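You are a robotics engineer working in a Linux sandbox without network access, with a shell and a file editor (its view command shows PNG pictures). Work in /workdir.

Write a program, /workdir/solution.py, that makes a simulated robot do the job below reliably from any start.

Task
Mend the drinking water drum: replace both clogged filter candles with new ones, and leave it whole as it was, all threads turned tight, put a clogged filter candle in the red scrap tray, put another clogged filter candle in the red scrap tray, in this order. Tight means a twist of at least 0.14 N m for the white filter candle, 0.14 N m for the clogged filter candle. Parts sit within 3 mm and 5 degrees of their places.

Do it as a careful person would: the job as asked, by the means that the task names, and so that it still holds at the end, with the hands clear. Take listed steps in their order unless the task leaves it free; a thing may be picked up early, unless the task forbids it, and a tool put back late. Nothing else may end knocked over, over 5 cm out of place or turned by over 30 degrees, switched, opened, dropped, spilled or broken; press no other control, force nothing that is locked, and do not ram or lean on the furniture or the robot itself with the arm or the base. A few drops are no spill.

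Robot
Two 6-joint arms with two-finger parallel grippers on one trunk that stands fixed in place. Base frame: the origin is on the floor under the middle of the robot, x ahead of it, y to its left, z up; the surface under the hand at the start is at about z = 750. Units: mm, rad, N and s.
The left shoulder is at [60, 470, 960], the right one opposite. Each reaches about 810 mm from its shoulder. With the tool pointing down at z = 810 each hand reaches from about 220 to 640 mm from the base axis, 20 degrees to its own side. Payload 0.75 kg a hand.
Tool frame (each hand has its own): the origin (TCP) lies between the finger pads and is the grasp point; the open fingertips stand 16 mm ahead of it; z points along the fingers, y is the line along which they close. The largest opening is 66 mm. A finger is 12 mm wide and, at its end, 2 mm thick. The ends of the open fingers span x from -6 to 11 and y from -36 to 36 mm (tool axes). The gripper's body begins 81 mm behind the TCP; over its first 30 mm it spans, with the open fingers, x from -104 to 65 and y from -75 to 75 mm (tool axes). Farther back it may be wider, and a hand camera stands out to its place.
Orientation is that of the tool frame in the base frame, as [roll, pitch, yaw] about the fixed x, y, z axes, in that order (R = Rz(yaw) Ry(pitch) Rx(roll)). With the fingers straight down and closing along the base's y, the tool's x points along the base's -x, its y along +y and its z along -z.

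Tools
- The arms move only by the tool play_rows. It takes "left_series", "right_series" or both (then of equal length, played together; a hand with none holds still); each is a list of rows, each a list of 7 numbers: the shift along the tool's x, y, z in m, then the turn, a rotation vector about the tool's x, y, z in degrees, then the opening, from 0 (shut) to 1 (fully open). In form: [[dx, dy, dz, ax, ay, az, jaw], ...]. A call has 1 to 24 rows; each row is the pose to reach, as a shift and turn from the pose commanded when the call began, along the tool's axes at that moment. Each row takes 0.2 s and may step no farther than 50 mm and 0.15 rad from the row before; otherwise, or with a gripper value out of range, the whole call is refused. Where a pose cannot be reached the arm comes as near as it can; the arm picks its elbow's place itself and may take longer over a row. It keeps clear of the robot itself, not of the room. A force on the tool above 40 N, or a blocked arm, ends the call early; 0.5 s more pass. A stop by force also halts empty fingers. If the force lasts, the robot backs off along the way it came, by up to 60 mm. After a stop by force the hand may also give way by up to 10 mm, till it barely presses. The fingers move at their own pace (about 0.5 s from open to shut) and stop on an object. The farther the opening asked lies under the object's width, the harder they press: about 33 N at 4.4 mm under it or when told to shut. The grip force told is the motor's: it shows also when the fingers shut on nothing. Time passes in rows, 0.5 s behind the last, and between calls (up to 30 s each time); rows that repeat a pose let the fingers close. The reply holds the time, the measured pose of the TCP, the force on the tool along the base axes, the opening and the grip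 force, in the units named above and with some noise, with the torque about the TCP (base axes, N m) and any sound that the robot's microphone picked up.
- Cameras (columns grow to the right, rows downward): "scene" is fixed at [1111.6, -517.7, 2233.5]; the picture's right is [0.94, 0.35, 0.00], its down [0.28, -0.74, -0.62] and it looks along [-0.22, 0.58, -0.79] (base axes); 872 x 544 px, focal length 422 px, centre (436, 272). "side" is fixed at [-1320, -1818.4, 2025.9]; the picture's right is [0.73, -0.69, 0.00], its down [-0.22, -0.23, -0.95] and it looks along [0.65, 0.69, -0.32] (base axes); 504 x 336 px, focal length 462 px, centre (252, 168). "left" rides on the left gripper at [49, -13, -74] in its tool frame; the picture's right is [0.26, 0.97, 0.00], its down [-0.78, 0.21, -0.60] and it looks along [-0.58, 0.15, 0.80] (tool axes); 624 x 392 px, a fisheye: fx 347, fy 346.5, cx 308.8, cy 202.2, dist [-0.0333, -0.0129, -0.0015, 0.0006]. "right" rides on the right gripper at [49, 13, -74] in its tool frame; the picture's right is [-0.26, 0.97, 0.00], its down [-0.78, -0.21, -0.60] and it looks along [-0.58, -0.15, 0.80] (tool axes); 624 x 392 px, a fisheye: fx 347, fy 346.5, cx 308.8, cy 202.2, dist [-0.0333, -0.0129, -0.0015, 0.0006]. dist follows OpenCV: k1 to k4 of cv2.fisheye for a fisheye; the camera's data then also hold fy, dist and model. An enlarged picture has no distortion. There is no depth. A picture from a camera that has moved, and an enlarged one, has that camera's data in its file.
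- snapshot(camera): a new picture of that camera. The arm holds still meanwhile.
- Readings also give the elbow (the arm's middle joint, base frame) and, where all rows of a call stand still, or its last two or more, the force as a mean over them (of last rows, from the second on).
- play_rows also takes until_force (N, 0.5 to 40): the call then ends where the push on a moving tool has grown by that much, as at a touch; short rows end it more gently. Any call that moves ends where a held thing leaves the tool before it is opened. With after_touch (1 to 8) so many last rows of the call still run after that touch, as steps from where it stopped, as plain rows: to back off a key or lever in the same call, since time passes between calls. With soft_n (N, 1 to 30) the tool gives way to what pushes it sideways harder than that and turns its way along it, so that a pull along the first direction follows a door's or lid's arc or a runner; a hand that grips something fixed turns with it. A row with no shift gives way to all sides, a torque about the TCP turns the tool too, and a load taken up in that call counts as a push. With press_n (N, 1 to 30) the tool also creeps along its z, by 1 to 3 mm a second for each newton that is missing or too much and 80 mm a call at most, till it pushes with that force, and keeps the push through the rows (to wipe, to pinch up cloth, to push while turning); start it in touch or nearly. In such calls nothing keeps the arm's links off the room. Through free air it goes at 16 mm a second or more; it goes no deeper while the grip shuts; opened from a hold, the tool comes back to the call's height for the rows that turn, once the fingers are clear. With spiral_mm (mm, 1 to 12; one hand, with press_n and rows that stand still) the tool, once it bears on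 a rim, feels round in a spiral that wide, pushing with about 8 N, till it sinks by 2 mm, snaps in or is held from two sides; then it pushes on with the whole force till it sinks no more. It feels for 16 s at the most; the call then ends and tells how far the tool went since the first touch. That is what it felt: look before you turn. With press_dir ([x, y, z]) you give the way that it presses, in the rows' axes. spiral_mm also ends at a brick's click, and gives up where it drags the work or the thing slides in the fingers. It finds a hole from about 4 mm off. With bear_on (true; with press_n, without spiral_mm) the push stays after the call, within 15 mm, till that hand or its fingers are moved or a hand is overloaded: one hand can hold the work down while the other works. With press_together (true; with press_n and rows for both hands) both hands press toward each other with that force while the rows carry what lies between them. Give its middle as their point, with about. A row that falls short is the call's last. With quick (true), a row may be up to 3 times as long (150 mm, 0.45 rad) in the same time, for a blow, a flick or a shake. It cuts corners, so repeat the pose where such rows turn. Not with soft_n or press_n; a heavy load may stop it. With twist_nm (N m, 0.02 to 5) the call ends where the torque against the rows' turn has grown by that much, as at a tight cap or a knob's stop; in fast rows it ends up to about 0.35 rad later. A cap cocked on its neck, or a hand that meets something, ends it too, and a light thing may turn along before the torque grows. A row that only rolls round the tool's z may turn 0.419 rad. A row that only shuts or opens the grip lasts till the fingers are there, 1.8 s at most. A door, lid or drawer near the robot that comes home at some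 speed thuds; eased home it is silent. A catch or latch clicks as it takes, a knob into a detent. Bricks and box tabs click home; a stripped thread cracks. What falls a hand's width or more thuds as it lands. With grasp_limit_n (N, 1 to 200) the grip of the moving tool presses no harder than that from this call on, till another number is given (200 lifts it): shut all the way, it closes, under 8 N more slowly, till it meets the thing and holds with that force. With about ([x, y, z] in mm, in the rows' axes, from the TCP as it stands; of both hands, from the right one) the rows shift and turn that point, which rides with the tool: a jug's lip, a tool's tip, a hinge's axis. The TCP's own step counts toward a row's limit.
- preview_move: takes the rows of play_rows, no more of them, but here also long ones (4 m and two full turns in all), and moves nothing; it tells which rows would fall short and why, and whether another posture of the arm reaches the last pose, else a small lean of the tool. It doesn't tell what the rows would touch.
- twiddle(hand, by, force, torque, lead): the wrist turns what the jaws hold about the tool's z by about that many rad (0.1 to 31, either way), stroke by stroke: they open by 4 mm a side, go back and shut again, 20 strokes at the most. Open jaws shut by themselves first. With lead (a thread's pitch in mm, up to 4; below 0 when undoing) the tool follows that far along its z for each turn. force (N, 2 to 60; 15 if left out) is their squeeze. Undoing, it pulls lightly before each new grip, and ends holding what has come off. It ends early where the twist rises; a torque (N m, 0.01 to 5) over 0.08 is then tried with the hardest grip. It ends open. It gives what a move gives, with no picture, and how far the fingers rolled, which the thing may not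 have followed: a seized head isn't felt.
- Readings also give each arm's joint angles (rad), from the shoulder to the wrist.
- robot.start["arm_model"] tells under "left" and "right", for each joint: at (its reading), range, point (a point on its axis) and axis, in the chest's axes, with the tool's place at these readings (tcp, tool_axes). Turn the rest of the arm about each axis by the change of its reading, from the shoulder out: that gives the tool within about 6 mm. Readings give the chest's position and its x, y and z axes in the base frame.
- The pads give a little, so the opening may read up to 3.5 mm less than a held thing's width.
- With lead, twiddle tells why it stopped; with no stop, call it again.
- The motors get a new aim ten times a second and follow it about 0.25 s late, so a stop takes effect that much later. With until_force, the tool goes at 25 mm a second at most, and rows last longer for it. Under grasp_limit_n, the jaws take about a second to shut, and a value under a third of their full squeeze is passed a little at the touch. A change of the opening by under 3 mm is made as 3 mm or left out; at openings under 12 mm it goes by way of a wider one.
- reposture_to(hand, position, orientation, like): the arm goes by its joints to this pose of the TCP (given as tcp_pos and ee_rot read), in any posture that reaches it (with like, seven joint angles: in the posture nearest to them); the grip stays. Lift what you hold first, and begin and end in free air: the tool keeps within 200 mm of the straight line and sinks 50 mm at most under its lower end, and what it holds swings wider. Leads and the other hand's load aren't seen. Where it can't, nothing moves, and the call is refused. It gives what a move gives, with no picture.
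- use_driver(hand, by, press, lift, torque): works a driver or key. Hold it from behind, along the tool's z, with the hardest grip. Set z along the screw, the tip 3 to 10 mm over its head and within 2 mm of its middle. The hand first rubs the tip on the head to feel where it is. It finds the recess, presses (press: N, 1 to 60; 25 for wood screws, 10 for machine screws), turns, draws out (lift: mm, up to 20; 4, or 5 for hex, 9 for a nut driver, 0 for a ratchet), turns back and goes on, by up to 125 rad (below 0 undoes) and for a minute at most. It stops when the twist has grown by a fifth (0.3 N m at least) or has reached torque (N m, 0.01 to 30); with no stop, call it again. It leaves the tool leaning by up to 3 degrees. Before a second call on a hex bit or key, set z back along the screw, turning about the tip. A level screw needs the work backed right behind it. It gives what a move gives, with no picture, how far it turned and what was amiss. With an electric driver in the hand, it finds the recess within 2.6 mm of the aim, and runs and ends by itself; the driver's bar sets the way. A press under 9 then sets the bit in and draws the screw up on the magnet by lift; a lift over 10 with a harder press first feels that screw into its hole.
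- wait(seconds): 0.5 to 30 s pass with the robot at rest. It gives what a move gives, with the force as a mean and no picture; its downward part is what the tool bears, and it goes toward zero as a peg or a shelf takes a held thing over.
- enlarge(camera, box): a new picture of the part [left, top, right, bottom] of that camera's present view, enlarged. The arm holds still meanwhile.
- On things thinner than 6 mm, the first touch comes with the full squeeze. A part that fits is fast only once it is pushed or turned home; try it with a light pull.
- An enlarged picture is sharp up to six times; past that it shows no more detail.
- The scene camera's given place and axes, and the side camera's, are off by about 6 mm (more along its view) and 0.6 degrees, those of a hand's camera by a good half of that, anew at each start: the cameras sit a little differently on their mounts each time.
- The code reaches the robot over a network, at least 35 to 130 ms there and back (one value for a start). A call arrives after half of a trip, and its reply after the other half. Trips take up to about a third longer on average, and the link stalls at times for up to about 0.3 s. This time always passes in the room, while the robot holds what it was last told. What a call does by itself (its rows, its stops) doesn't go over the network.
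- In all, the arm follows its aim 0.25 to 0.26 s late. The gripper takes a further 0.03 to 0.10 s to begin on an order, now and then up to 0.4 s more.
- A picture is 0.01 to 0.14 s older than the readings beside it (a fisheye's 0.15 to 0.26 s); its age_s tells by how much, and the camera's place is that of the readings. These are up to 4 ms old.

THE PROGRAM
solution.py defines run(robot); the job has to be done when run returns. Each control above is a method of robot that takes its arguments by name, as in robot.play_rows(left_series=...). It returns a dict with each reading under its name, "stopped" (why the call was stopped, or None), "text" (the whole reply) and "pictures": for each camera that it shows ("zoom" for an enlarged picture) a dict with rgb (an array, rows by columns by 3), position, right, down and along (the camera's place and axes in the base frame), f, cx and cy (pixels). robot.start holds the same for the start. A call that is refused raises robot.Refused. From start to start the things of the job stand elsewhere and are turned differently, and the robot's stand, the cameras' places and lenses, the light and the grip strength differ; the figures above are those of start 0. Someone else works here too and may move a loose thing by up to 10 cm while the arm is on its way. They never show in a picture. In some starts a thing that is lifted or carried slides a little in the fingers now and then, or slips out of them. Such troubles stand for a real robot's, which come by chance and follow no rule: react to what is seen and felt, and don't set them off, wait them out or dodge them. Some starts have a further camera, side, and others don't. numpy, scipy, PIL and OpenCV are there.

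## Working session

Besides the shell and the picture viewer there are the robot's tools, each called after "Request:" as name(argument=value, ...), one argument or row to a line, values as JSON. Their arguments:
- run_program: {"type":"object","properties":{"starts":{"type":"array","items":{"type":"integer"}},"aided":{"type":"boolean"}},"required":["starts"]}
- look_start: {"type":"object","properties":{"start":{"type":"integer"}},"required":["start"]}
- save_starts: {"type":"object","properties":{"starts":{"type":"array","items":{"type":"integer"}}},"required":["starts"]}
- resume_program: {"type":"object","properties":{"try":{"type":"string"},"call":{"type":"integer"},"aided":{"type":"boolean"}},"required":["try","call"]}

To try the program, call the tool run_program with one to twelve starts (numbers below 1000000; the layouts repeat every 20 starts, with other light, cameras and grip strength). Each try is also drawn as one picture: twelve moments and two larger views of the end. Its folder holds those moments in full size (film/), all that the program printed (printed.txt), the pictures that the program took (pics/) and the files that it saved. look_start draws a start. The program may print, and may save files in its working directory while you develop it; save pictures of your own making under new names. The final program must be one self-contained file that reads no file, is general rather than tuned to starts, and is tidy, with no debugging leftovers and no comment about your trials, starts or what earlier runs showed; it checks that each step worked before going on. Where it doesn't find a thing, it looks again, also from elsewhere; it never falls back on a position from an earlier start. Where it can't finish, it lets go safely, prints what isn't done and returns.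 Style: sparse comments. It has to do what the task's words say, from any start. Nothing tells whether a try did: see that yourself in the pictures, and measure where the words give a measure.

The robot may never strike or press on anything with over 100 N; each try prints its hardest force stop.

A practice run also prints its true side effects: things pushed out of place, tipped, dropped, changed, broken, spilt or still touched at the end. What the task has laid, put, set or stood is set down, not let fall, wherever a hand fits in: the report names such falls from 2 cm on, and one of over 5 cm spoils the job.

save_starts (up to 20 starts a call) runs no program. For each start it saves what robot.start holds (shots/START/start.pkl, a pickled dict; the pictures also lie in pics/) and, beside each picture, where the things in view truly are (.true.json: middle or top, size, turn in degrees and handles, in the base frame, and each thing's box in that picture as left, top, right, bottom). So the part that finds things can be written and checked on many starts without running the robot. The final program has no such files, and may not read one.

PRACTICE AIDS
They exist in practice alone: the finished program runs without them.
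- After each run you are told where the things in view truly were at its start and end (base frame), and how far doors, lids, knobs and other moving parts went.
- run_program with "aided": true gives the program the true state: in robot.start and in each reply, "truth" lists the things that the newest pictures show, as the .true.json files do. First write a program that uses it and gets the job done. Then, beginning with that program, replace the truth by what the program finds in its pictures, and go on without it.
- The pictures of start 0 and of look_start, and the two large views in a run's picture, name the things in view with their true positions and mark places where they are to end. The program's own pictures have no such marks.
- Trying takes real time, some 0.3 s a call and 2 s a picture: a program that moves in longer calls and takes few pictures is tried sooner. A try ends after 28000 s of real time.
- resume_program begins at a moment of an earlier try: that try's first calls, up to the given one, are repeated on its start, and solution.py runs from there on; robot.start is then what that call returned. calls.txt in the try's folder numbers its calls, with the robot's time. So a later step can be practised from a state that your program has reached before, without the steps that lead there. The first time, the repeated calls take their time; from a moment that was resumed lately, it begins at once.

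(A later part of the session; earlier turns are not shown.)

```bash
cd /workdir; cat src/kin.py src/things.py src/vision.py
```

```text
"""Replaces the two clogged filter candles of a water drum, and puts them in the scrap tray.

Things are found by fitting their outlines to the pictures of the hand cameras. The left hand works on the drum,
the right one at the candle holder and the tray. Poses are 4 x 4 matrices in the base frame, in mm and rad.
"""
import contextlib
import itertools

import cv2
import numpy as np
from scipy.ndimage import gaussian_filter1d
from scipy.spatial.transform import Rotation

X, Y, Z = np.eye(3)
norm = np.linalg.norm
rad = np.radians


class Trouble(Exception):
    pass


class OutOfReach(Trouble):
    pass


def unit(v):
    v = np.asarray(v, float)
    return v / (norm(v, axis=-1, keepdims=True) + 1e-12)


def rot(v):
    return cv2.Rodrigues(np.asarray(v, float))[0]


def rotvec(R):
    return Rotation.from_matrix(R[:3, :3]).as_rotvec()


def pose(p=(0, 0, 0), R=np.eye(3)):
    T = np.eye(4)
    T[:3, :3], T[:3, 3] = R, p
    return T


def inv(T):
    return pose(-T[:3, :3].T @ T[:3, 3], T[:3, :3].T)


def apply(T, points):
    return np.asarray(points, float) @ T[:3, :3].T + T[:3, 3]


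def gap(A, B):
    """Shift and turn that take pose A to pose B, in base axes."""
    return np.r_[B[:3, 3] - A[:3, 3], rotvec(B[:3, :3] @ A[:3, :3].T)]


def nudged(T, d):
    return pose(T[:3, 3] + d[:3], rot(d[3:]) @ T[:3, :3])


def shifted(T, d):
    return pose(T[:3, 3] + d, T[:3, :3])


def backed(T, distance):
    return shifted(T, -distance * T[:3, 2])


def heading(angle):
    return np.array([np.cos(angle), np.sin(angle), 0.0])


def bearing(v):
    return np.arctan2(v[1], v[0])


def downward(azimuth, lean=0.0, roll=0.0):
    """Axes with z down, leant out toward the azimuth; at roll 0, x lies on the near side."""
    return rot(azimuth * Z) @ rot((np.pi - lean) * Y) @ rot(roll * Z)


class Chain:
    """An arm's kinematics: waist, shoulder, elbow and a wrist whose three axes meet."""

    def __init__(self, start, side):
        model = start['arm_model'][side]
        self.live = [i for i, a in enumerate(model['axis']) if norm(a) > 0.5]
        self.limits = np.array(model['range'])[self.live].T
        upright, axes, points = np.eye(4), [], []
        for i in self.live:
            axis, point = unit(model['axis'][i]), np.array(model['point'][i])
            axes.append(upright[:3, :3] @ axis)
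            points.append(apply(upright, point))
            turn = rot(-model['at'][i] * axis)
            upright = upright @ pose(point - turn @ point, turn)
        self.sign = np.sign(np.sum(axes, axis=1))
        self.shoulder = points[1] + start['chest position']
        upper = points[2] - points[1]
        self.crank = np.arctan2(upper[0], upper[2])
        self.links = norm(upper), norm(points[4] - points[2]), norm(apply(upright, model['tcp']) - points[4])

    def frames(self, q):
        """Poses of the elbow, the wrist and the tool."""
        a = q * self.sign
        R = rot(a[0] * Z) @ rot((a[1] + self.crank) * Y)
        elbow = pose(self.shoulder + self.links[0] * R[:, 2], R @ rot((a[2] - self.crank) * Y))
        wrist = elbow @ pose(self.links[1] * Z, rot(a[3] * Z) @ rot(a[4] * Y))
        return elbow, wrist, wrist @ pose(self.links[2] * Z, rot(a[5] * Z))

    def fk(self, q):
        return self.frames(q)[2]

    def stretch(self, T):
        """How many mm the wrist could go farther out."""
        return sum(self.links[:2]) - norm(backed(T, self.links[2])[:3, 3] - self.shoulder)

    def ik(self, T):
        """The posture with the elbow up and the wrist bent down that gives a pose, or None."""
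        upper, fore, hand = self.links
        d = backed(T, hand)[:3, 3] - self.shoulder
        span = norm(d)
        if not 100 < span < upper + fore:
            return None
        rise = np.arccos((upper ** 2 + span ** 2 - fore ** 2) / (2 * upper * span))
        bend = np.arccos((span ** 2 - upper ** 2 - fore ** 2) / (2 * upper * fore))
        a = [bearing(d), np.arccos(d[2] / span) - rise - self.crank, bend + self.crank]
        M = (rot(a[0] * Z) @ rot((a[1] + a[2]) * Y)).T @ T[:3, :3]
        a += [bearing(M[:, 2]), np.arccos(np.clip(M[2, 2], -1, 1)), np.arctan2(M[2, 1], -M[2, 0])]
        return self.sign * a


BOARD = 759.0
PLAIN, BLUE, RED, KNOB, RIM = range(5)


def box_distance(points, low, high):
    d = np.maximum(low - points, points - high)
    return norm(np.maximum(d, 0), axis=1) + np.minimum(d.max(1), 0)


def tube_distance(points, inner, outer, height):
    return box_distance(np.c_[norm(points[:, :2], axis=1), points[:, 2]], (inner or -outer, 0), (outer, height))


def stroke(points, along, outward, tint):
    """Rows of an outline: a point, the step to the next one, the way outward and the tint inside."""
    return np.c_[points, np.broadcast_to(along, points.shape), np.broadcast_to(outward, points.shape),
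                 np.full(len(points), tint)]


def moved(T, outline):
    R = T[:3, :3].T
    return np.c_[apply(T, outline[:, :3]), outline[:, 3:6] @ R, outline[:, 6:9] @ R, outline[:, 9]]


def ring(z, r, tint=PLAIN, slope=(0, 1)):
    angles = np.linspace(0, 2 * np.pi, 240, endpoint=False)
    out = np.c_[np.cos(angles), np.sin(angles), 0 * angles]
    return stroke(r * out + z * Z, np.cross(Z, out) * r * angles[1], slope[0] * Z + slope[1] * out, tint)


def turned(profile, eye, tint=PLAIN):
    """The outline of a convex turned body with these corners (z, radius), as seen from the eye."""
    corners = np.array([(profile[0][0], 0), *profile, (profile[-1][0], 0)], float)
    normals = unit(np.diff(corners, axis=0)[:, ::-1] * (-1, 1))
    parts = []
    for k, ((z, r), end) in enumerate(zip(corners[1:-1], corners[2:])):
        rim = ring(z, r, tint, normals[k] + normals[k + 1])
        facing = [np.sum(ring(z, r, tint, n)[:, 6:9] * (eye - rim[:, :3]), axis=1) > 0 for n in normals[k:k + 2]]
        parts.append(rim[facing[0] != facing[1]])
        nz, nr = normals[k + 1]
        cosine = (r * nr - nz * (eye[2] - z)) / (nr * norm(eye[:2]) + 1e-9)
        for sign in (1, -1) if abs(cosine) < 1 else ():
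            out = heading(bearing(eye) + sign * np.arccos(cosine))
            line = np.linspace(r * out + z * Z, end[1] * out + end[0] * Z, int(norm(end - (z, r))) + 2)
            parts.append(stroke(line[1:], line[1] - line[0], nr * out + nz * Z, tint))
    return np.vstack(parts)


def behind(points, eye, low, high, radius):
    """Which points an upright cylinder hides."""
    d = eye - points
    a, b = np.sort(np.clip((np.array([[low], [high]]) - points[:, 2]) / (d[:, 2] + 1e-9), 0, 1), axis=0)
    t = np.clip(-np.sum(points[:, :2] * d[:, :2], axis=1) / (np.sum(d[:, :2] ** 2, axis=1) + 1e-9), a, b)
    return (b > a) & (norm(points[:, :2] + t[:, None] * d[:, :2], axis=1) < radius)


def loose(shift, turn, lift=None, spin=None):
    """A spread of so many mm and degrees; along and about the upright they may differ."""
    return np.diag([shift, shift, shift if lift is None else lift, *rad([turn, turn, turn if spin is None else spin])])


class Thing:
    """Its distance, hides and outline work in its own frame T."""

    LEVELS, SPREAD = [BOARD], loose(4, 0.5, 1.5, 2)

    def __init__(self, T):
        self.T, self.lost, self.fallen = T, True, False

    @property
    def p(self):
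        return self.T[:3, 3]

    @property
    def middle(self):
        return apply(self.T, self.MIDDLE)

    def hides(self, points, eye):
        return np.zeros(len(points), bool)

    def resting(self):
        """The nearest pose in which it stands level."""
        height = min(self.LEVELS, key=lambda z: abs(z - self.p[2]))
        return pose((*self.middle[:2], height), rot(bearing(self.T[:3, 0]) * Z))

    def guesses(self, view):
        steps = range(-210, 211, 70)
        return [pose((self.p[0] + x, self.p[1] + y, z), self.resting()[:3, :3])
                for x, y, z in itertools.product(steps, steps, self.LEVELS)]

    def admits(self, fit):
        return True


class Block(Thing):
    def __init__(self, T, low, high):
        self.T, self.lost, self.low, self.high = T, False, low, high

    def distance(self, points):
        return box_distance(points, self.low, self.high)


class Candle(Thing):
    """Its frame lies on its top, with z toward the stem."""

    LENGTH, GRIP, MIDDLE, SPREAD = 127.0, 45.0, 60.0 * Z, loose(3, 2)
    THREAD, PITCH = 8 * np.pi, 1.75
    BODY = [(0.5, 5.0), (2.5, 14.2), (8.4, 20.9), (17.4, 23.5), (101.5, 23.5)]
    COLLAR = [(101.5, 25.9), (114.5, 25.9)]
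    CORES = [(2.7, 9, 14.0), (8.6, 18, 20.7), (17.4, 101.5, 23.3), (102, 114, 25.4)]
    BALLS = np.array([(0, 0, 22, 24), (0, 0, 48, 24), (0, 0, 74, 24), (0, 0, 100, 25), (0, 0, 119, 8)])

    def __init__(self, new):
        super().__init__(np.eye(4))
        self.new, self.name = new, 'new candle' if new else 'clogged candle'
        self.undone = 0.0

    @staticmethod
    def at(middle, azimuth, lean):
        return backed(pose(middle, downward(azimuth, lean)), Candle.MIDDLE[2])

    def distance(self, points):
        return tube_distance(points, 0, 25, self.LENGTH)

    def hides(self, points, eye):
        return np.any([behind(points, eye, *core) for core in self.CORES], axis=0)

    def outline(self, eye):
        body, foot = turned(self.BODY, eye), ring(*self.BODY[-1], BLUE, (-1, -0.01))
        return np.vstack([body[body[:, 2] < 100.5], foot, turned(self.COLLAR, eye, BLUE)])

    def resting(self):
        return self.T

    def guesses(self, view):
        """Poses with the collar at a blue patch: standing or lying, and after a fall also propped up or in the drum."""
        ways = [(24, 0), (24, 90)]
        if self.fallen:
            ways += [(28, 65), (70, 115), (52, 0), (52, 20), (52, 40), (52, 65), (50, 90)]
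        drums = [t for t in view.others if isinstance(t, Drum) and not t.lost]
        spots = [(p, lean) for height, lean in ways for p in view.blobs(BLUE, BOARD + height)
                 if all(drum.distance(apply(inv(drum.T), [p]))[0] > 8 for drum in drums)]
        return [backed(pose(p, downward(a, rad(lean))), 108) for p, lean in spots
                for a in rad(range(0, 360, 15) if lean else [0])]

    def has_colour(self, view, T):
        colours = view.sample(apply(T, np.outer(range(15, 80, 4), Z))[None])[0][0]
        red, _, blue = colours[np.argsort(-colours.sum(1))[:6]].mean(0) + 5
        return (np.log(red / blue) < 0.45) == self.new

    def admits(self, fit):
        rivals = [t.T for t in fit.view.others if isinstance(t, Candle) and t is not self and not t.lost]
        rivals += [t.T @ T for t in fit.view.others if isinstance(t, Drum) and not t.lost for _, T in t.parts()]
        return (self.has_colour(fit.view, fit.T) and fit.share(BLUE) > 0.3
                and all(norm(apply(T, self.MIDDLE) - apply(fit.T, self.MIDDLE)) > 35 for T in rivals))


class Lid(Thing):
    name = 'lid'
    RADIUS, EDGE, GRIP, MIDDLE, LEVELS = 114.0, 11.2, 31.0, 10.0 * Z, [BOARD, BOARD + 150]
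    SPREAD = loose(4, 1.5, 2, 2)
    HANDLE = [(31.9, 15.6), (42.4, 15.6), (43.9, 14.0)]
    BALLS = np.c_[ring(8, RADIUS - 8)[::10, :3], np.full(24, 8)]

    def distance(self, points):
        return np.minimum(tube_distance(points, 0, self.RADIUS, 22), tube_distance(points, 0, 16, 44))

    def hides(self, points, eye):
        return behind(points, eye, 0, self.EDGE - 1, self.RADIUS - 2) | behind(points, eye, 9, 20, 60)

    def outline(self, eye):
        return np.vstack([ring(self.EDGE, self.RADIUS), turned(self.HANDLE, eye, KNOB)])

    def admits(self, fit):
        return fit.share(KNOB) > 0.4


class Drum(Thing):
    name = 'drum'
    RADIUS, BORE, HEIGHT, FLOOR, GRIP, MIDDLE = 113.3, 108.5, 158.0, 26.0, Candle.GRIP, 158.0 * Z

    def __init__(self, T, candles):
        super().__init__(T)
        self.candles = list(candles)

    def seat(self, k):
        """The pose of the candle in a socket; for an empty one, of a candle that is screwed home."""
        candle = self.candles[k]
        rise = np.clip(candle.undone, 0, candle.THREAD) / (2 * np.pi) * candle.PITCH if candle else 0
        return pose((100 * k - 50, 0, 153.5 + rise), downward(0))

    def parts(self):
        return [(candle, self.seat(k)) for k, candle in enumerate(self.candles) if candle]

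    def distance(self, points):
        return np.min([tube_distance(points, self.BORE, self.RADIUS, self.HEIGHT),
                       tube_distance(points, 0, self.RADIUS, self.FLOOR),
                       *(candle.distance(apply(inv(T), points)) for candle, T in self.parts())], axis=0)

    def hides(self, points, eye):
        d = eye - points
        mouth = points + d * ((self.HEIGHT - points[:, 2]) / d[:, 2])[:, None]
        inside = norm(points[:, :2], axis=1) < self.BORE - 1
        hidden = np.where(inside, (points[:, 2] < self.HEIGHT) & (norm(mouth[:, :2], axis=1) > self.BORE - 1),
                          behind(points, eye, 0, self.HEIGHT - 0.5, self.RADIUS))
        for candle, T in self.parts():
            hidden |= candle.hides(apply(inv(T), points), apply(inv(T), eye))
        return hidden

    def outline(self, eye):
        candles = [moved(T, candle.outline(apply(inv(T), eye))) for candle, T in self.parts()]
        return np.vstack([ring(self.HEIGHT, self.RADIUS, RIM), ring(self.HEIGHT, self.BORE, RIM), *candles])

    def guesses(self, view):
        places = view.scan(self, super().guesses(view))[:2]
        alike = all(self.candles) and self.candles[0].new == self.candles[1].new
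        return [T @ pose(R=rot(a * Z)) for T in places for a in rad(np.arange(-84, 90 if alike else 276, 6))]

    def admits(self, fit):
        return fit.share(PLAIN) > 0.38 and all(candle.has_colour(fit.view, fit.T @ T) for candle, T in self.parts())


class Tray(Thing):
    name = 'red scrap tray'
    HALF, HEIGHT, FLOOR, MIDDLE = np.array([84.4, 108.3]), 55.0, 4.0, 55.0 * Z

    def distance(self, points):
        wall = abs(box_distance(points[:, :2], 2 - self.HALF, self.HALF - 2)) - 2
        return box_distance(np.c_[wall, points[:, 2]], (-200, -200), (0, self.HEIGHT))

    def outline(self, eye):
        parts = []
        for out in (X, Y, -X, -Y):
            along, side = np.cross(Z, out), out * np.r_[self.HALF, 0]
            half = abs(along[:2]) @ self.HALF - 22
            height, outward = (3, out - Z) if (eye - side) @ out > 0 else (self.HEIGHT, out + Z)
            parts.append(stroke(side + height * Z + np.outer(np.arange(-half, half), along), along, outward, RED))
        return np.vstack(parts)

    def guesses(self, view):
        spots = view.blobs(RED, BOARD + 30)[:3]
        return super().guesses(view) + [pose(p - 30 * Z, rot(a * Z)) for p in spots for a in rad(range(-90, 90, 10))]


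def camera_pose(picture):
    axes = np.c_[picture['right'], picture['down'], picture['along']]
    return pose(picture['position'], Rotation.from_matrix(axes).as_matrix())


class View:
    """A picture, the place that it was taken from, and what is in the way."""

    def __init__(self, picture, T, screens=(), others=()):
        self.lens, self.T, self.others = picture, T, others
        self.rgb = cv2.GaussianBlur(picture['rgb'].astype(np.float32), (0, 0), 0.9)
        self.open = np.pad(np.ones(np.subtract(self.rgb.shape[:2], 8), np.uint8), 4)
        for points in screens:
            cv2.fillConvexPoly(self.open, cv2.convexHull(self.pixels(points).astype(np.int32)), 0)

    @property
    def eye(self):
        return self.T[:3, 3]

    def bend(self, angle):
        """How far from the picture's centre a ray falls, in focal lengths."""
        if self.lens.get('model') != 'fisheye':
            return np.tan(np.minimum(angle, 1.5))
        return angle * np.polyval([*self.lens['dist'][::-1], 1], np.minimum(angle, 1.3) ** 2)

    def pixels(self, points):
        p, lens = apply(inv(self.T), points), self.lens
        r = norm(p[..., :2], axis=-1, keepdims=True) + 1e-9
        spot = p[..., :2] / r * self.bend(np.arctan2(r, p[..., 2:]))
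        return spot * (lens['f'], lens.get('fy', lens['f'])) + (lens['cx'], lens['cy'])

    def rays(self, pixels):
        lens, angles = self.lens, np.linspace(0, 1.3, 200)
        spot = (np.asarray(pixels, float) - (lens['cx'], lens['cy'])) / (lens['f'], lens.get('fy', lens['f']))
        angle = np.interp(norm(spot, axis=-1, keepdims=True), self.bend(angles), angles)
        return np.concatenate([unit(spot) * np.sin(angle), np.cos(angle)], axis=-1) @ self.T[:3, :3].T

    def sample(self, points):
        """The colours at a grid of points, and which of them are in sight."""
        at = self.pixels(points).astype(np.float32)
        return (cv2.remap(self.rgb, at, None, cv2.INTER_LINEAR, borderMode=cv2.BORDER_REPLICATE),
                cv2.remap(self.open, at, None, cv2.INTER_NEAREST) > 0)

    def spot(self, pixel, height):
        ray = self.rays(pixel)
        return self.eye + ray * (height - self.eye[2]) / min(ray[2], -0.1)

    def blobs(self, tint, height):
        """Where the largest patches of a tint lie, if they are at this height."""
        mask = (tinted(self.rgb, tint) > 0.5) * self.open
        _, _, stats, centres = cv2.connectedComponentsWithStats(cv2.dilate(mask, np.ones((7, 7))))
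        return [self.spot(centres[k], height) for k in np.argsort(-stats[:, 4])[:8] if k and stats[k, 4] > 90]

    def outline(self, thing, T, whole=False):
        """Evenly spread points of a thing's outline in sight, a pixel's step outward at each, and the tints."""
        eye = apply(inv(T), self.eye)
        rows = thing.outline(eye)
        rows = moved(T, rows[~thing.hides(rows[:, :3], eye)])
        for other in () if whole else self.others:
            if other is not thing and not other.lost:
                back = inv(other.T)
                rows = rows[~other.hides(apply(back, rows[:, :3]), apply(back, self.eye))]
        ray = rows[:, :3] - self.eye
        pixel = norm(ray, axis=1, keepdims=True) / self.lens['f']
        across = np.cross(rows[:, 3:6], unit(ray)) / pixel
        keep = np.diff(np.floor(np.cumsum(norm(across, axis=1)) / 5), prepend=0) > 0
        keep &= whole | self.sample(np.r_[rows[:, :3], [self.eye]][None])[1][0, :-1]
        across = unit(across) * np.sign(np.sum(across * rows[:, 6:9], axis=1, keepdims=True)) * pixel
        return rows[keep, :3], across[keep], rows[keep, 9]

    def edges(self, points, steps, tints, reach):
        """How clear an edge there is at each pixel across an outline, and its exact place."""
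        s = np.arange(-reach - 3, reach + 4)
        aside = unit(np.cross(steps, points - self.eye)) * norm(steps, axis=1, keepdims=True)
        lines = points[:, None] + s[:, None] * steps[:, None]
        (a, _), (b, seen), (c, _) = (self.sample(lines + k * aside[:, None]) for k in (-1.5, 0, 1.5))
        line = (a + b + c) / 3
        slope = norm(line[:, 4:-2] - line[:, 2:-4], axis=2)
        skew = norm(a - c, axis=2)[:, 3:-3] * 2 / 3
        contrast = np.maximum(slope - skew, 0) / (line[:, 3:-3].mean(2) + 70)
        clear = contrast ** 2 / (contrast ** 2 + 0.06 ** 2) * seen[:, 3:-3]
        for tint in (BLUE, RED):
            shade = tinted(line, tint)
            rise = np.maximum(shade[:, 1:-5], shade[:, :-6]) - np.minimum(shade[:, 5:-1], shade[:, 6:])
            clear[tints == tint] *= np.clip(0.3 + rise * 1.5, 0.3, 1)[tints == tint]
        before, after = np.roll(slope, 1, axis=1), np.roll(slope, -1, axis=1)
        clear[(slope <= before) | (slope < after)] = 0
        clear[:, [0, -1]] = 0
        return clear, s[3:-3] + np.clip((before - after) / (2 * (before + after - 2 * slope) - 1e-6), -0.5, 0.5)

    def match(self, thing, T, spread):
        """Fits a thing's outline near a pose; the columns of spread are its likely errors."""
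        middle = pose(thing.MIDDLE)
        prior, x, fit = T @ middle, np.zeros(spread.shape[1]), Fit(self, thing, T)
        for widths in ((5, 3, 2, 1.3), (3, 2, 1.3), (1.3, 1)):
            points, steps, tints = self.outline(thing, fit.T)
            if len(points) < 12:
                return Fit(self, thing, T)
            normals = steps / np.sum(steps ** 2, axis=1, keepdims=True)
            J = np.c_[normals, np.cross(points - apply(fit.T, thing.MIDDLE), normals)]
            A, rows = J @ spread, np.arange(len(points))
            reach = int(np.clip(3 * norm(A, axis=1).max(), 10, 70)) if widths[0] == 5 else 12
            clear, place = self.edges(points, steps, tints, reach)
            tries = np.random.default_rng(0).normal(size=(2000 if widths[0] == 5 else 1, len(x))) * 1.3
            tries[0] = 0
            for width in widths:
                mass, pull = gaussian_filter1d([clear, clear * place], width, mode='constant') * width * 2.5
                for _ in range(3):
                    at = np.clip(np.rint(tries @ A.T).astype(int) + reach, 0, 2 * reach)
                    score = np.minimum(mass[rows, at], 1).sum(1) - np.sum((x + tries) ** 2, axis=1)
                    best = np.argsort(-score)[:60]
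                    m, p = mass[rows, at[best]] + 1e-9, pull[rows, at[best]]
                    weight = m / (m + 0.3) / 2
                    H = (A.T * weight[:, None]) @ A + np.eye(len(x))
                    tries = np.linalg.solve(H, ((weight * p / m) @ A - x)[..., None])[..., 0]
            x = x + tries[0]
            glare = self.sample(points[:, None] + [[-3], [0], [3]] * steps[:, None])[0].min((1, 2)) > 243
            marks = np.c_[np.minimum(m[0] * 1.2, 1), 1 - 0.6 * glare, tints]
            fit = Fit(self, thing, nudged(prior, spread @ x) @ inv(middle), J.T * weight[0] @ J, marks)
        return fit

    def track(self, thing, T, spread):
        """A fit near a pose, or farther off where that is clearly better."""
        fit = self.match(thing, T, spread)
        if fit.support < 0.72:
            far = self.match(thing, self.match(thing, T, 3 * spread).T, spread)
            if far.support > fit.support + 0.08:
                return far
        return fit

    def scan(self, thing, guesses, radius=40):
        """The likeliest poses of a thing within a level shift of some guesses."""
        slopes = cv2.Sobel(self.rgb, -1, 1, 0) + 1j * cv2.Sobel(self.rgb, -1, 0, 1)
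        faint = 0.2 * (self.rgb.mean(2) + 70)
        grain = np.sum(slopes ** 2, 2) / (np.sum(abs(slopes) ** 2, 2) + faint ** 2) * self.open
        grain = cv2.GaussianBlur(np.dstack([grain.real, grain.imag]).astype(np.float32), (0, 0), 2.5)
        found = []
        for T in guesses:
            points, steps, _ = self.outline(thing, T, whole=True)
            if len(points) < 12:
                continue
            points, steps = (v[::len(points) // 50 + 1] for v in (points, steps))
            across = (self.pixels(points + steps) - self.pixels(points)) @ (1, 1j)
            step = max(norm(steps, axis=1).mean() * 4, radius / 20)
            line = np.arange(-radius, radius + step, step)
            shifts = np.array(list(itertools.product(line, line, [0])))
            seen = cv2.remap(grain, self.pixels(points + shifts[:, None]).astype(np.float32), None, cv2.INTER_LINEAR)
            score = np.mean((seen @ (1, 1j) * np.exp(-2j * np.angle(across))).real, axis=1)
            found.append((score.max(), shifted(T, shifts[score.argmax()])))
        best = []
        for _, T in sorted(found, key=lambda f: -f[0]):
            if len(best) < 8 and all(norm(gap(T, B) * [1, 1, 0.3, 60, 60, 60]) > 15 for B in best):
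                best.append(T)
        return best

    def find(self, thing, guesses, radius=40):
        """The best fit of a thing around some guesses, or None."""
        fits = [self.match(thing, T, loose(6, 3)) for T in self.scan(thing, guesses, radius)]
        fits = [fit for fit in fits if fit.sure and thing.admits(fit)]
        return max(fits, key=lambda fit: fit.hits.sum() * fit.support, default=None)


class Fit:
    """A thing's pose in a view, with marks for its outline's points: the edge found, the edge due, the tint."""

    def __init__(self, view, thing, T, information=np.zeros((6, 6)), marks=np.zeros((0, 3))):
        self.view, self.thing, self.T, self.information = view, thing, T, information
        self.hits, self.due, self.tints = marks.T
        self.support = self.hits.sum() / (self.due.sum() + 8)
        self.sure = self.support > 0.5

    def share(self, tint):
        return self.hits[self.tints == tint].sum() / (self.due[self.tints == tint].sum() + 2)


def tinted(rgb, tint):
    """How surely colours are of a tint, from 0 to 1."""
    r, g, b = np.moveaxis(np.log(rgb + 25), -1, 0)
    if tint == BLUE:
        return np.clip((b - r - 0.15) / 0.3, 0, 1)
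    return np.clip((r - g - 1.5 * np.maximum(g - b, 0) - 0.15) / 0.3, 0, 1)
```

```bash
cd /workdir; cat src/arm.py src/room.py
```

```text
class Arm:
    """One arm, moved by its true joint angles: the readings, their offsets and the gears' slack."""

    SLACK = rad([0.1, 0, 0, 0.26, 0, 0.7])
    # Likely errors of the joints' zeros, of the camera's place and turn on the hand, and of the arm's stand.
    ERROR = np.r_[rad([1.5, 0.8, 1.2, 3.2, 2, 2.4]), np.full(3, 2.5), np.full(3, rad(0.3)), 3, 3, 1]
    STIFFNESS = 210.0
    PACE = np.array([0.06, 0.06, 0.06, 0.1, 0.1, 0.1])
    FINGER = np.array([(7, -1, 17), (-7, -1, 17), (7, 4, 17), (-7, 4, 17), (14, 34, -25), (18, 45, -50),
                       (-16, -1, -60), (16, 2, -60), (20, 60, -70), (-16, -1, -81)])

    def __init__(self, room, side):
        self.room, self.robot, self.side = room, room.robot, side
        start = self.robot.start
        self.chain = Chain(start, side)
        self.error, self.slack = np.zeros(15), np.zeros(6)
        self.jaw, self.held, self.hold, self.anchored = 1.0, None, None, False
        # How far each joint comes to rest from its command, after rising and after falling.
        self.lag = rad([[-0.25, 0.2, -0.3, -0.15, -0.15, -0.4], [0.25, 2.0, 0.8, 0.15, 0.3, 0.4]])
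        self.raw = self.command = np.array(start[side + '_joint angles'])[self.chain.live]
        self.mount = inv(self.chain.fk(self.raw)) @ camera_pose(start['pictures'][side])
        self.read(start)

    def note(self, raw):
        self.slack, self.raw = np.clip(self.slack + self.raw - raw, -self.SLACK, self.SLACK), raw

    def read(self, reply):
        self.note(np.array(reply[self.side + '_joint angles'])[self.chain.live])
        self.width = reply[self.side + '_gripper_width']
        self.twist = np.dot(reply[self.side + '_ft_torque'], self.chain.fk(self.raw)[:3, 2])

    def camera(self, joints, error):
        return shifted(self.chain.fk(joints + error[:6]) @ nudged(self.mount, error[6:12]), (error - self.error)[12:])

    def correct(self, error):
        self.chain.shoulder = self.chain.shoulder + (error - self.error)[12:]
        self.error = error

    def view(self, picture, T):
        """A picture as taken with the tool at a pose."""
        fingers = [apply(T, (self.FINGER + self.width / 2 * Y) * (1, s, 1)) for s in (1, -1)]
        others = self.room.placed()
        if self.held:
            self.held.T = T @ self.hold
        return View(picture, T @ nudged(self.mount, self.error[6:12]), fingers, others)

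    def look(self):
        picture = self.robot.snapshot(camera=self.side)['pictures'][self.side]
        told = self.chain.ik(shifted(camera_pose(picture) @ inv(self.mount), self.error[12:]))
        if told is not None and abs(told - self.raw).max() < 0.02:
            self.note(told)
        view = self.view(picture, self.T)
        view.arm, view.joints = self, self.raw + self.slack
        return view

    def hidden(self, thing, T):
        """The share of a thing's outline that would be out of sight with the tool at a pose."""
        view = self.view(self.robot.start['pictures'][self.side], T)
        return 1 - len(view.outline(thing, thing.T)[0]) / (len(view.outline(thing, thing.T, whole=True)[0]) + 1)

    def aim(self, point, distance, axes):
        """The tool's pose for a look at a point along the z of some axes, clear of the fingers."""
        camera = backed(pose(point, axes), distance) @ pose(R=rot(np.pi / 2 * Z) @ rot(rad(-14) * X))
        return camera @ inv(self.mount)

    @property
    def offset(self):
        return self.error[:6]

    @property
    def q(self):
        return self.raw + self.offset + self.slack

    @property
    def T(self):
        return self.chain.fk(self.q)

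    def azimuth(self, p):
        return bearing(p - self.chain.shoulder)

    def solve(self, T, margin=0.0):
        """The posture for a pose, or None."""
        q = self.chain.ik(T)
        low, high = self.chain.limits + self.offset
        return q if q is not None and (q > low + margin).all() and (q < high - margin).all() else None

    def line(self, goal, step, q=None):
        """Postures along the straight way to a pose, or None."""
        path = [self.q if q is None else q]
        start = self.chain.fk(path[0])
        d = gap(start, goal)
        n = int(max(1, np.ceil(norm(d[:3]) / step), np.ceil(norm(d[3:]) / 0.12)))
        for k in range(1, n + 1):
            path.append(self.solve(nudged(start, d * k / n)))
            if path[-1] is None or abs(path[-1] - path[-2]).max() > 1.2:
                return None
        return path[1:]

    def play(self, commands, touch=False, **options):
        """Plays joint commands as rows; tells whether they ran to their end."""
        fine = [self.command]
        for q in np.clip(commands, *(self.chain.limits + [[0.01], [-0.01]])):
            last = fine[-1]
            d, change = gap(self.chain.fk(last), self.chain.fk(q)), abs(q - last)
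            turn = change[5] / 0.41 if change[:5].max() < 1e-9 else max(change[5], norm(d[3:])) / 0.14
            n = int(np.ceil(max(1, norm(d[:3]) / 45, turn)))
            fine += [last + (q - last) * k / n for k in range(1, n + 1)]
        for i in range(1, len(fine), 24):
            base, rows, turn = inv(self.chain.fk(self.command)), [], np.zeros(3)
            for q in fine[i:i + 24]:
                D = base @ self.chain.fk(q)
                v = rotvec(D)
                turn = min((v + k * 2 * np.pi * unit(v) for k in (0, -1, 1)), key=lambda w: norm(w - turn))
                rows.append([*map(float, D[:3, 3] / 1000), *map(float, np.degrees(turn)), self.jaw])
            try:
                reply = self.robot.play_rows(**{self.side + '_series': rows}, **options)
            except self.robot.Refused as refusal:
                raise Trouble(f'a move of the {self.side} arm was refused') from refusal
            if not self.ended(reply, q, touch):
                return False
        return True

    def ended(self, reply, command, touch=False):
        """Takes in the reply to a move; a stop that was not looked for is trouble."""
        for arm in self.room.arms:
            arm.read(reply)
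        self.command, stopped = command, reply['stopped'] or 'out of reach' in reply['text']
        if stopped:
            self.command, self.anchored = self.raw, False
        self.room.check_loads()
        if stopped and not touch:
            raise Trouble(f'the {self.side} arm was stopped')
        return not stopped

    def follow(self, path, touch=False):
        """Follows postures, each joint led by its slack and by what its friction holds it back."""
        first, last, way = self.raw, self.q, np.zeros(6)
        commands = [self.command]
        for q in path:
            moves = abs(q - last) > 0.0011
            way, last = np.where(moves, np.sign(q - last), way), np.where(moves, q, last)
            commands.append(np.where(way != 0, self.led(last, way), commands[-1]))
        self.play(commands[1:] + commands[-1:], touch)
        if not touch:
            self.learn(first, way)

    def led(self, q, way):
        return q - self.offset + way * self.SLACK - np.where(way > 0, *self.lag)

    def learn(self, first, way):
        lag = self.raw - self.command
        for j in np.flatnonzero(way):
            side = int(way[j] < 0)
            stirred = (self.raw[j] - first[j]) * way[j] > 0.001
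            self.lag[side, j] = np.clip(lag[j] if stirred else lag[j] - way[j] * 0.001, -0.04, 0.07)
            self.lag[1 - side, j] = (min if side else max)(self.lag[1 - side, j], self.lag[side, j])

    def move(self, goal, step=25.0, within=None, touch=False, point=(0, 0, 0)):
        """Goes straight to a pose, and corrects till a point of the tool is within so many mm."""
        for _ in range(6 if within else 1):
            if within and norm(apply(self.T, point) - apply(goal, point)) < within:
                if norm(gap(self.T, goal)[3:]) < 0.015 + within * 0.005:
                    break
            path = self.line(goal, step)
            if path is None:
                raise Trouble(f'the {self.side} hand cannot reach its goal')
            self.follow(path, touch)

    def anchor(self):
        """Rows count from the last command, which a stop leaves unknown: gives a new one in full."""
        command = self.raw - self.lag.mean(0)
        T, like = self.chain.fk(command), np.zeros(7)
        like[self.chain.live] = command
        with contextlib.suppress(self.robot.Refused):
            reply = self.robot.reposture_to(
                hand=self.side, position=(T[:3, 3] - self.error[12:]).tolist(), like=like.tolist(),
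                orientation=Rotation.from_matrix(T[:3, :3]).as_euler('xyz').tolist())
            self.anchored = True
            self.ended(reply, command)

    def sweep(self, q):
        """Goes to a posture by its joints, starting and ending gently."""
        if not self.anchored:
            self.anchor()
        n = int(np.max(abs(q - self.q) / self.PACE)) + 3
        self.follow(self.q + np.outer(np.sin(np.linspace(0, np.pi / 2, n + 1)[1:]) ** 2, q - self.q))

    def grip(self, jaw):
        self.jaw = jaw
        self.play([self.command] * 2, touch=True)

    def roll(self, angle, step=0.41, **options):
        """Rolls the wrist to a reading."""
        angles = np.linspace(self.command[5], angle, int(abs(angle - self.command[5]) / step) + 2)[1:]
        return self.play([np.r_[self.command[:5], a] for a in angles], **options)

    def press(self, force):
        """Leans down on what the hand holds; with no force, lets shoulder and elbow rest."""
        elbow, _, tool = self.chain.frames(self.q)
        command = self.command.copy()
        for j, joint in ((1, self.chain.shoulder), (2, elbow[:3, 3])):
            lever = (tool[:3, 3] - joint) @ heading(self.azimuth(tool[:3, 3])) / 1000
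            lead = force * lever / self.STIFFNESS - self.lag[0, j] if force else -self.lag[:, j].mean()
            command[j] = self.raw[j] + lead
        self.play([command] * 2, touch=True)

    def balls(self, q, loaded=True):
        """Balls that cover the forearm, the hand and its load: centres and radii."""
        elbow, wrist, tool = self.chain.frames(q)
        half = (self.width if self.held else 66) / 2
        finger = (2, 1, 11, 5), (0, 3, -3, 9), (0, 6, -25, 15), (0, 8, -55, 24)
        hand = [(x, s * (half + y), z, r) for s in (1, -1) for x, y, z, r in finger]
        hand += [(0, y, -100, 27) for y in (-55, -20, 20, 55)]
        hand += [(0, 0, -145, 32), (*self.mount[:3, 3], 13), (-82, 0, -103, 28), (-45, 0, -120, 22)]
        if self.held and loaded:
            hand += list(np.c_[apply(self.hold, self.held.BALLS[:, :3]), self.held.BALLS[:, 3]])
        hand = np.array(hand, float)
        forearm = np.linspace(wrist[:3, 3], elbow[:3, 3], 6)
        return np.vstack([apply(tool, hand[:, :3]), forearm]), np.r_[hand[:, 3], np.full(6, 38)]

    def distance(self, points, q, loaded):
        centres, radii = self.balls(q, loaded)
        return (norm(points[:, None] - centres, axis=2) - radii).min(1)


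class Room:
    """What the arms have to keep clear of, and ways that do so."""

    PARKED = np.array([0.3, -0.45, 1.4, 0, 1.5, 0])

    def __init__(self, robot):
        self.robot = robot
        self.arms = self.left, self.right = Arm(self, 'left'), Arm(self, 'right')
        self.fixtures = [Block(np.eye(4), (-300, -700, 0), (200, 700, 835))]
        self.fixtures += [Block(pose(arm.chain.shoulder), (-100, -70, -200), (70, 70, 40)) for arm in self.arms]
        self.furniture = [Block(np.eye(4), (200, -900, 0), (1500, 900, 1000))]
        self.things = []
        self.dice, self.failures = np.random.default_rng(0), 0

    def holder(self, thing):
        return next((arm for arm in self.arms if arm.held is thing), None)

    def other(self, arm):
        return self.right if arm is self.left else self.left

    def placed(self):
        """The loose things, the held ones at their present places."""
        for arm in self.arms:
            if arm.held:
                arm.held.T = arm.T @ arm.hold
        return list(self.things)

    def check_loads(self):
        for arm in self.arms:
            if arm.held and arm.width < arm.held.GRIP - 14:
                thing, arm.held = arm.held, None
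                thing.T, thing.lost, thing.fallen = arm.T @ arm.hold, True, True
                thing.T[2, 3] += BOARD + 25 - thing.middle[2]
                raise Trouble(f'the {thing.name} slipped out of the {arm.side} hand')

    def distances(self, points, skip=()):
        things = [t for t in self.fixtures + self.furniture + self.things if t not in skip and not self.holder(t)]
        return np.min([t.distance(apply(inv(t.T), points)) for t in things], axis=0)

    def gaps(self, arm, postures, skip=()):
        """How far each of an arm's balls is from anything, in each of these postures."""
        centres, radii = zip(*map(arm.balls, postures))
        points = np.vstack(centres)
        d = np.minimum(points[:, 2] - BOARD, self.distances(points, skip))
        other = self.other(arm)
        if other not in skip:
            apart = other.distance(points, other.q, other.held not in skip)
            if apart.min() < 90:
                # The robot stops where the readings, right or wrong, bring its hands together.
                read = np.vstack([arm.balls(q - arm.offset)[0] for q in postures]) - arm.error[12:]
                apart = np.minimum(apart, other.distance(read + other.error[12:], other.raw, False) - 5)
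            d = np.minimum(d, apart)
        return d.reshape(len(postures), -1) - radii

    def rate(self, arm, poses, skip=(), least=-3):
        """The cost of going straight through these poses, and the posture to begin with."""
        stretch, first = min(arm.chain.stretch(T) for T in poses), arm.solve(poses[0])
        path = [first]
        for T in poses[1:]:
            if path[-1] is not None:
                path += arm.line(T, 60, path[-1]) or [None]
        if stretch < 6 or path[-1] is None:
            return np.inf, None
        bend = min(q[4] for q in path)
        limit = min(abs(q - arm.offset - arm.chain.limits).min() for q in path)
        gaps = self.gaps(arm, path, skip).min(0)
        if bend < 0.2 or limit < 0.05 or gaps.min() < least:
            return np.inf, None
        cost = 2 * np.sum(np.maximum(1 - gaps / 25, 0) ** 2) + 3 * max(1 - stretch / 40, 0) ** 2
        cost += 3 * max(1 - bend / 0.7, 0) ** 2 + max(1 - limit / 0.3, 0) + 2 * max(-3 - gaps.min(), 0)
        return cost + 0.25 * abs(first[3]) + 0.05 * norm(first - arm.q), first

    def whim(self):
        """A random cost, so that a step that has failed is tried another way."""
        return self.dice.random() * min(self.failures, 4)

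    def choose(self, arm, options, skip=(), least=-3):
        """The best of some (cost, poses): the first posture and the poses."""
        found, other = [], self.other(arm)
        if not other.held:
            self.park(other)
        for cost, poses in sorted(((cost + self.whim(), poses) for cost, poses in options), key=lambda o: o[0]):
            if len(found) >= 80 or any(cost >= total for total, _, _ in found):
                break
            extra, q = self.rate(arm, poses, skip, least)
            if q is not None:
                found.append((cost + extra, q, poses))
        if not found:
            raise OutOfReach(f'the {arm.side} hand has no room or reach')
        return min(found, key=lambda f: f[0])[1:]

    def go(self, arm, q):
        """Takes an arm to a posture, by way of raised ones where something is in between."""
        def slack(route):
            """The clearance beyond what is wanted, which is less close to the two ends."""
            legs = zip([start] + route, route)
            path = np.vstack([np.linspace(a, b, int(abs(b - a).max() / 0.06) + 2) for a, b in legs])
            tcp, gaps = np.array([arm.chain.fk(v)[:3, 3] for v in path]), self.gaps(arm, path).min(1)
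            wanted = np.minimum(*(gaps[k] - 3 + 0.3 * norm(tcp - tcp[k], axis=1) for k in (0, -1)))
            return np.min(gaps - np.minimum(wanted, 30))

        def raised(q, by):
            q = np.clip(q - [0, by, 0, 0, 0, 0], *(arm.chain.limits + arm.offset + [[0.1], [-0.1]]))
            return [q] if (arm.chain.frames(q)[1][:3, 3] - arm.chain.shoulder) @ heading(q[0]) > 80 else []

        def drawn(q, by):
            return (arm.line(backed(arm.chain.fk(q), by * 250), 200, q) or [])[-1:]

        start, routes = arm.q, [[q]]
        for by in (0.12, 0.25, 0.45):
            firsts, lasts = ([[], raised(v, by), drawn(v, by)] for v in (start, q))
            middles = [[], raised((start + q) / 2, by)]
            routes += [a + b + c + [q] for a, b, c in itertools.product(firsts, middles, lasts) if a or b or c]
        route = next((r for r in sorted(routes, key=len) if slack(r) >= 0), None) or max(routes, key=slack)
        if slack(route) < -15:
            raise Trouble(f'the {arm.side} hand has no free way')
        for posture in route:
            if abs(posture - arm.q).max() > 0.008:
                arm.sweep(posture)

    def park(self, arm):
        if abs(arm.q - self.PARKED).max() > 0.15:
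            self.go(arm, self.PARKED)
```

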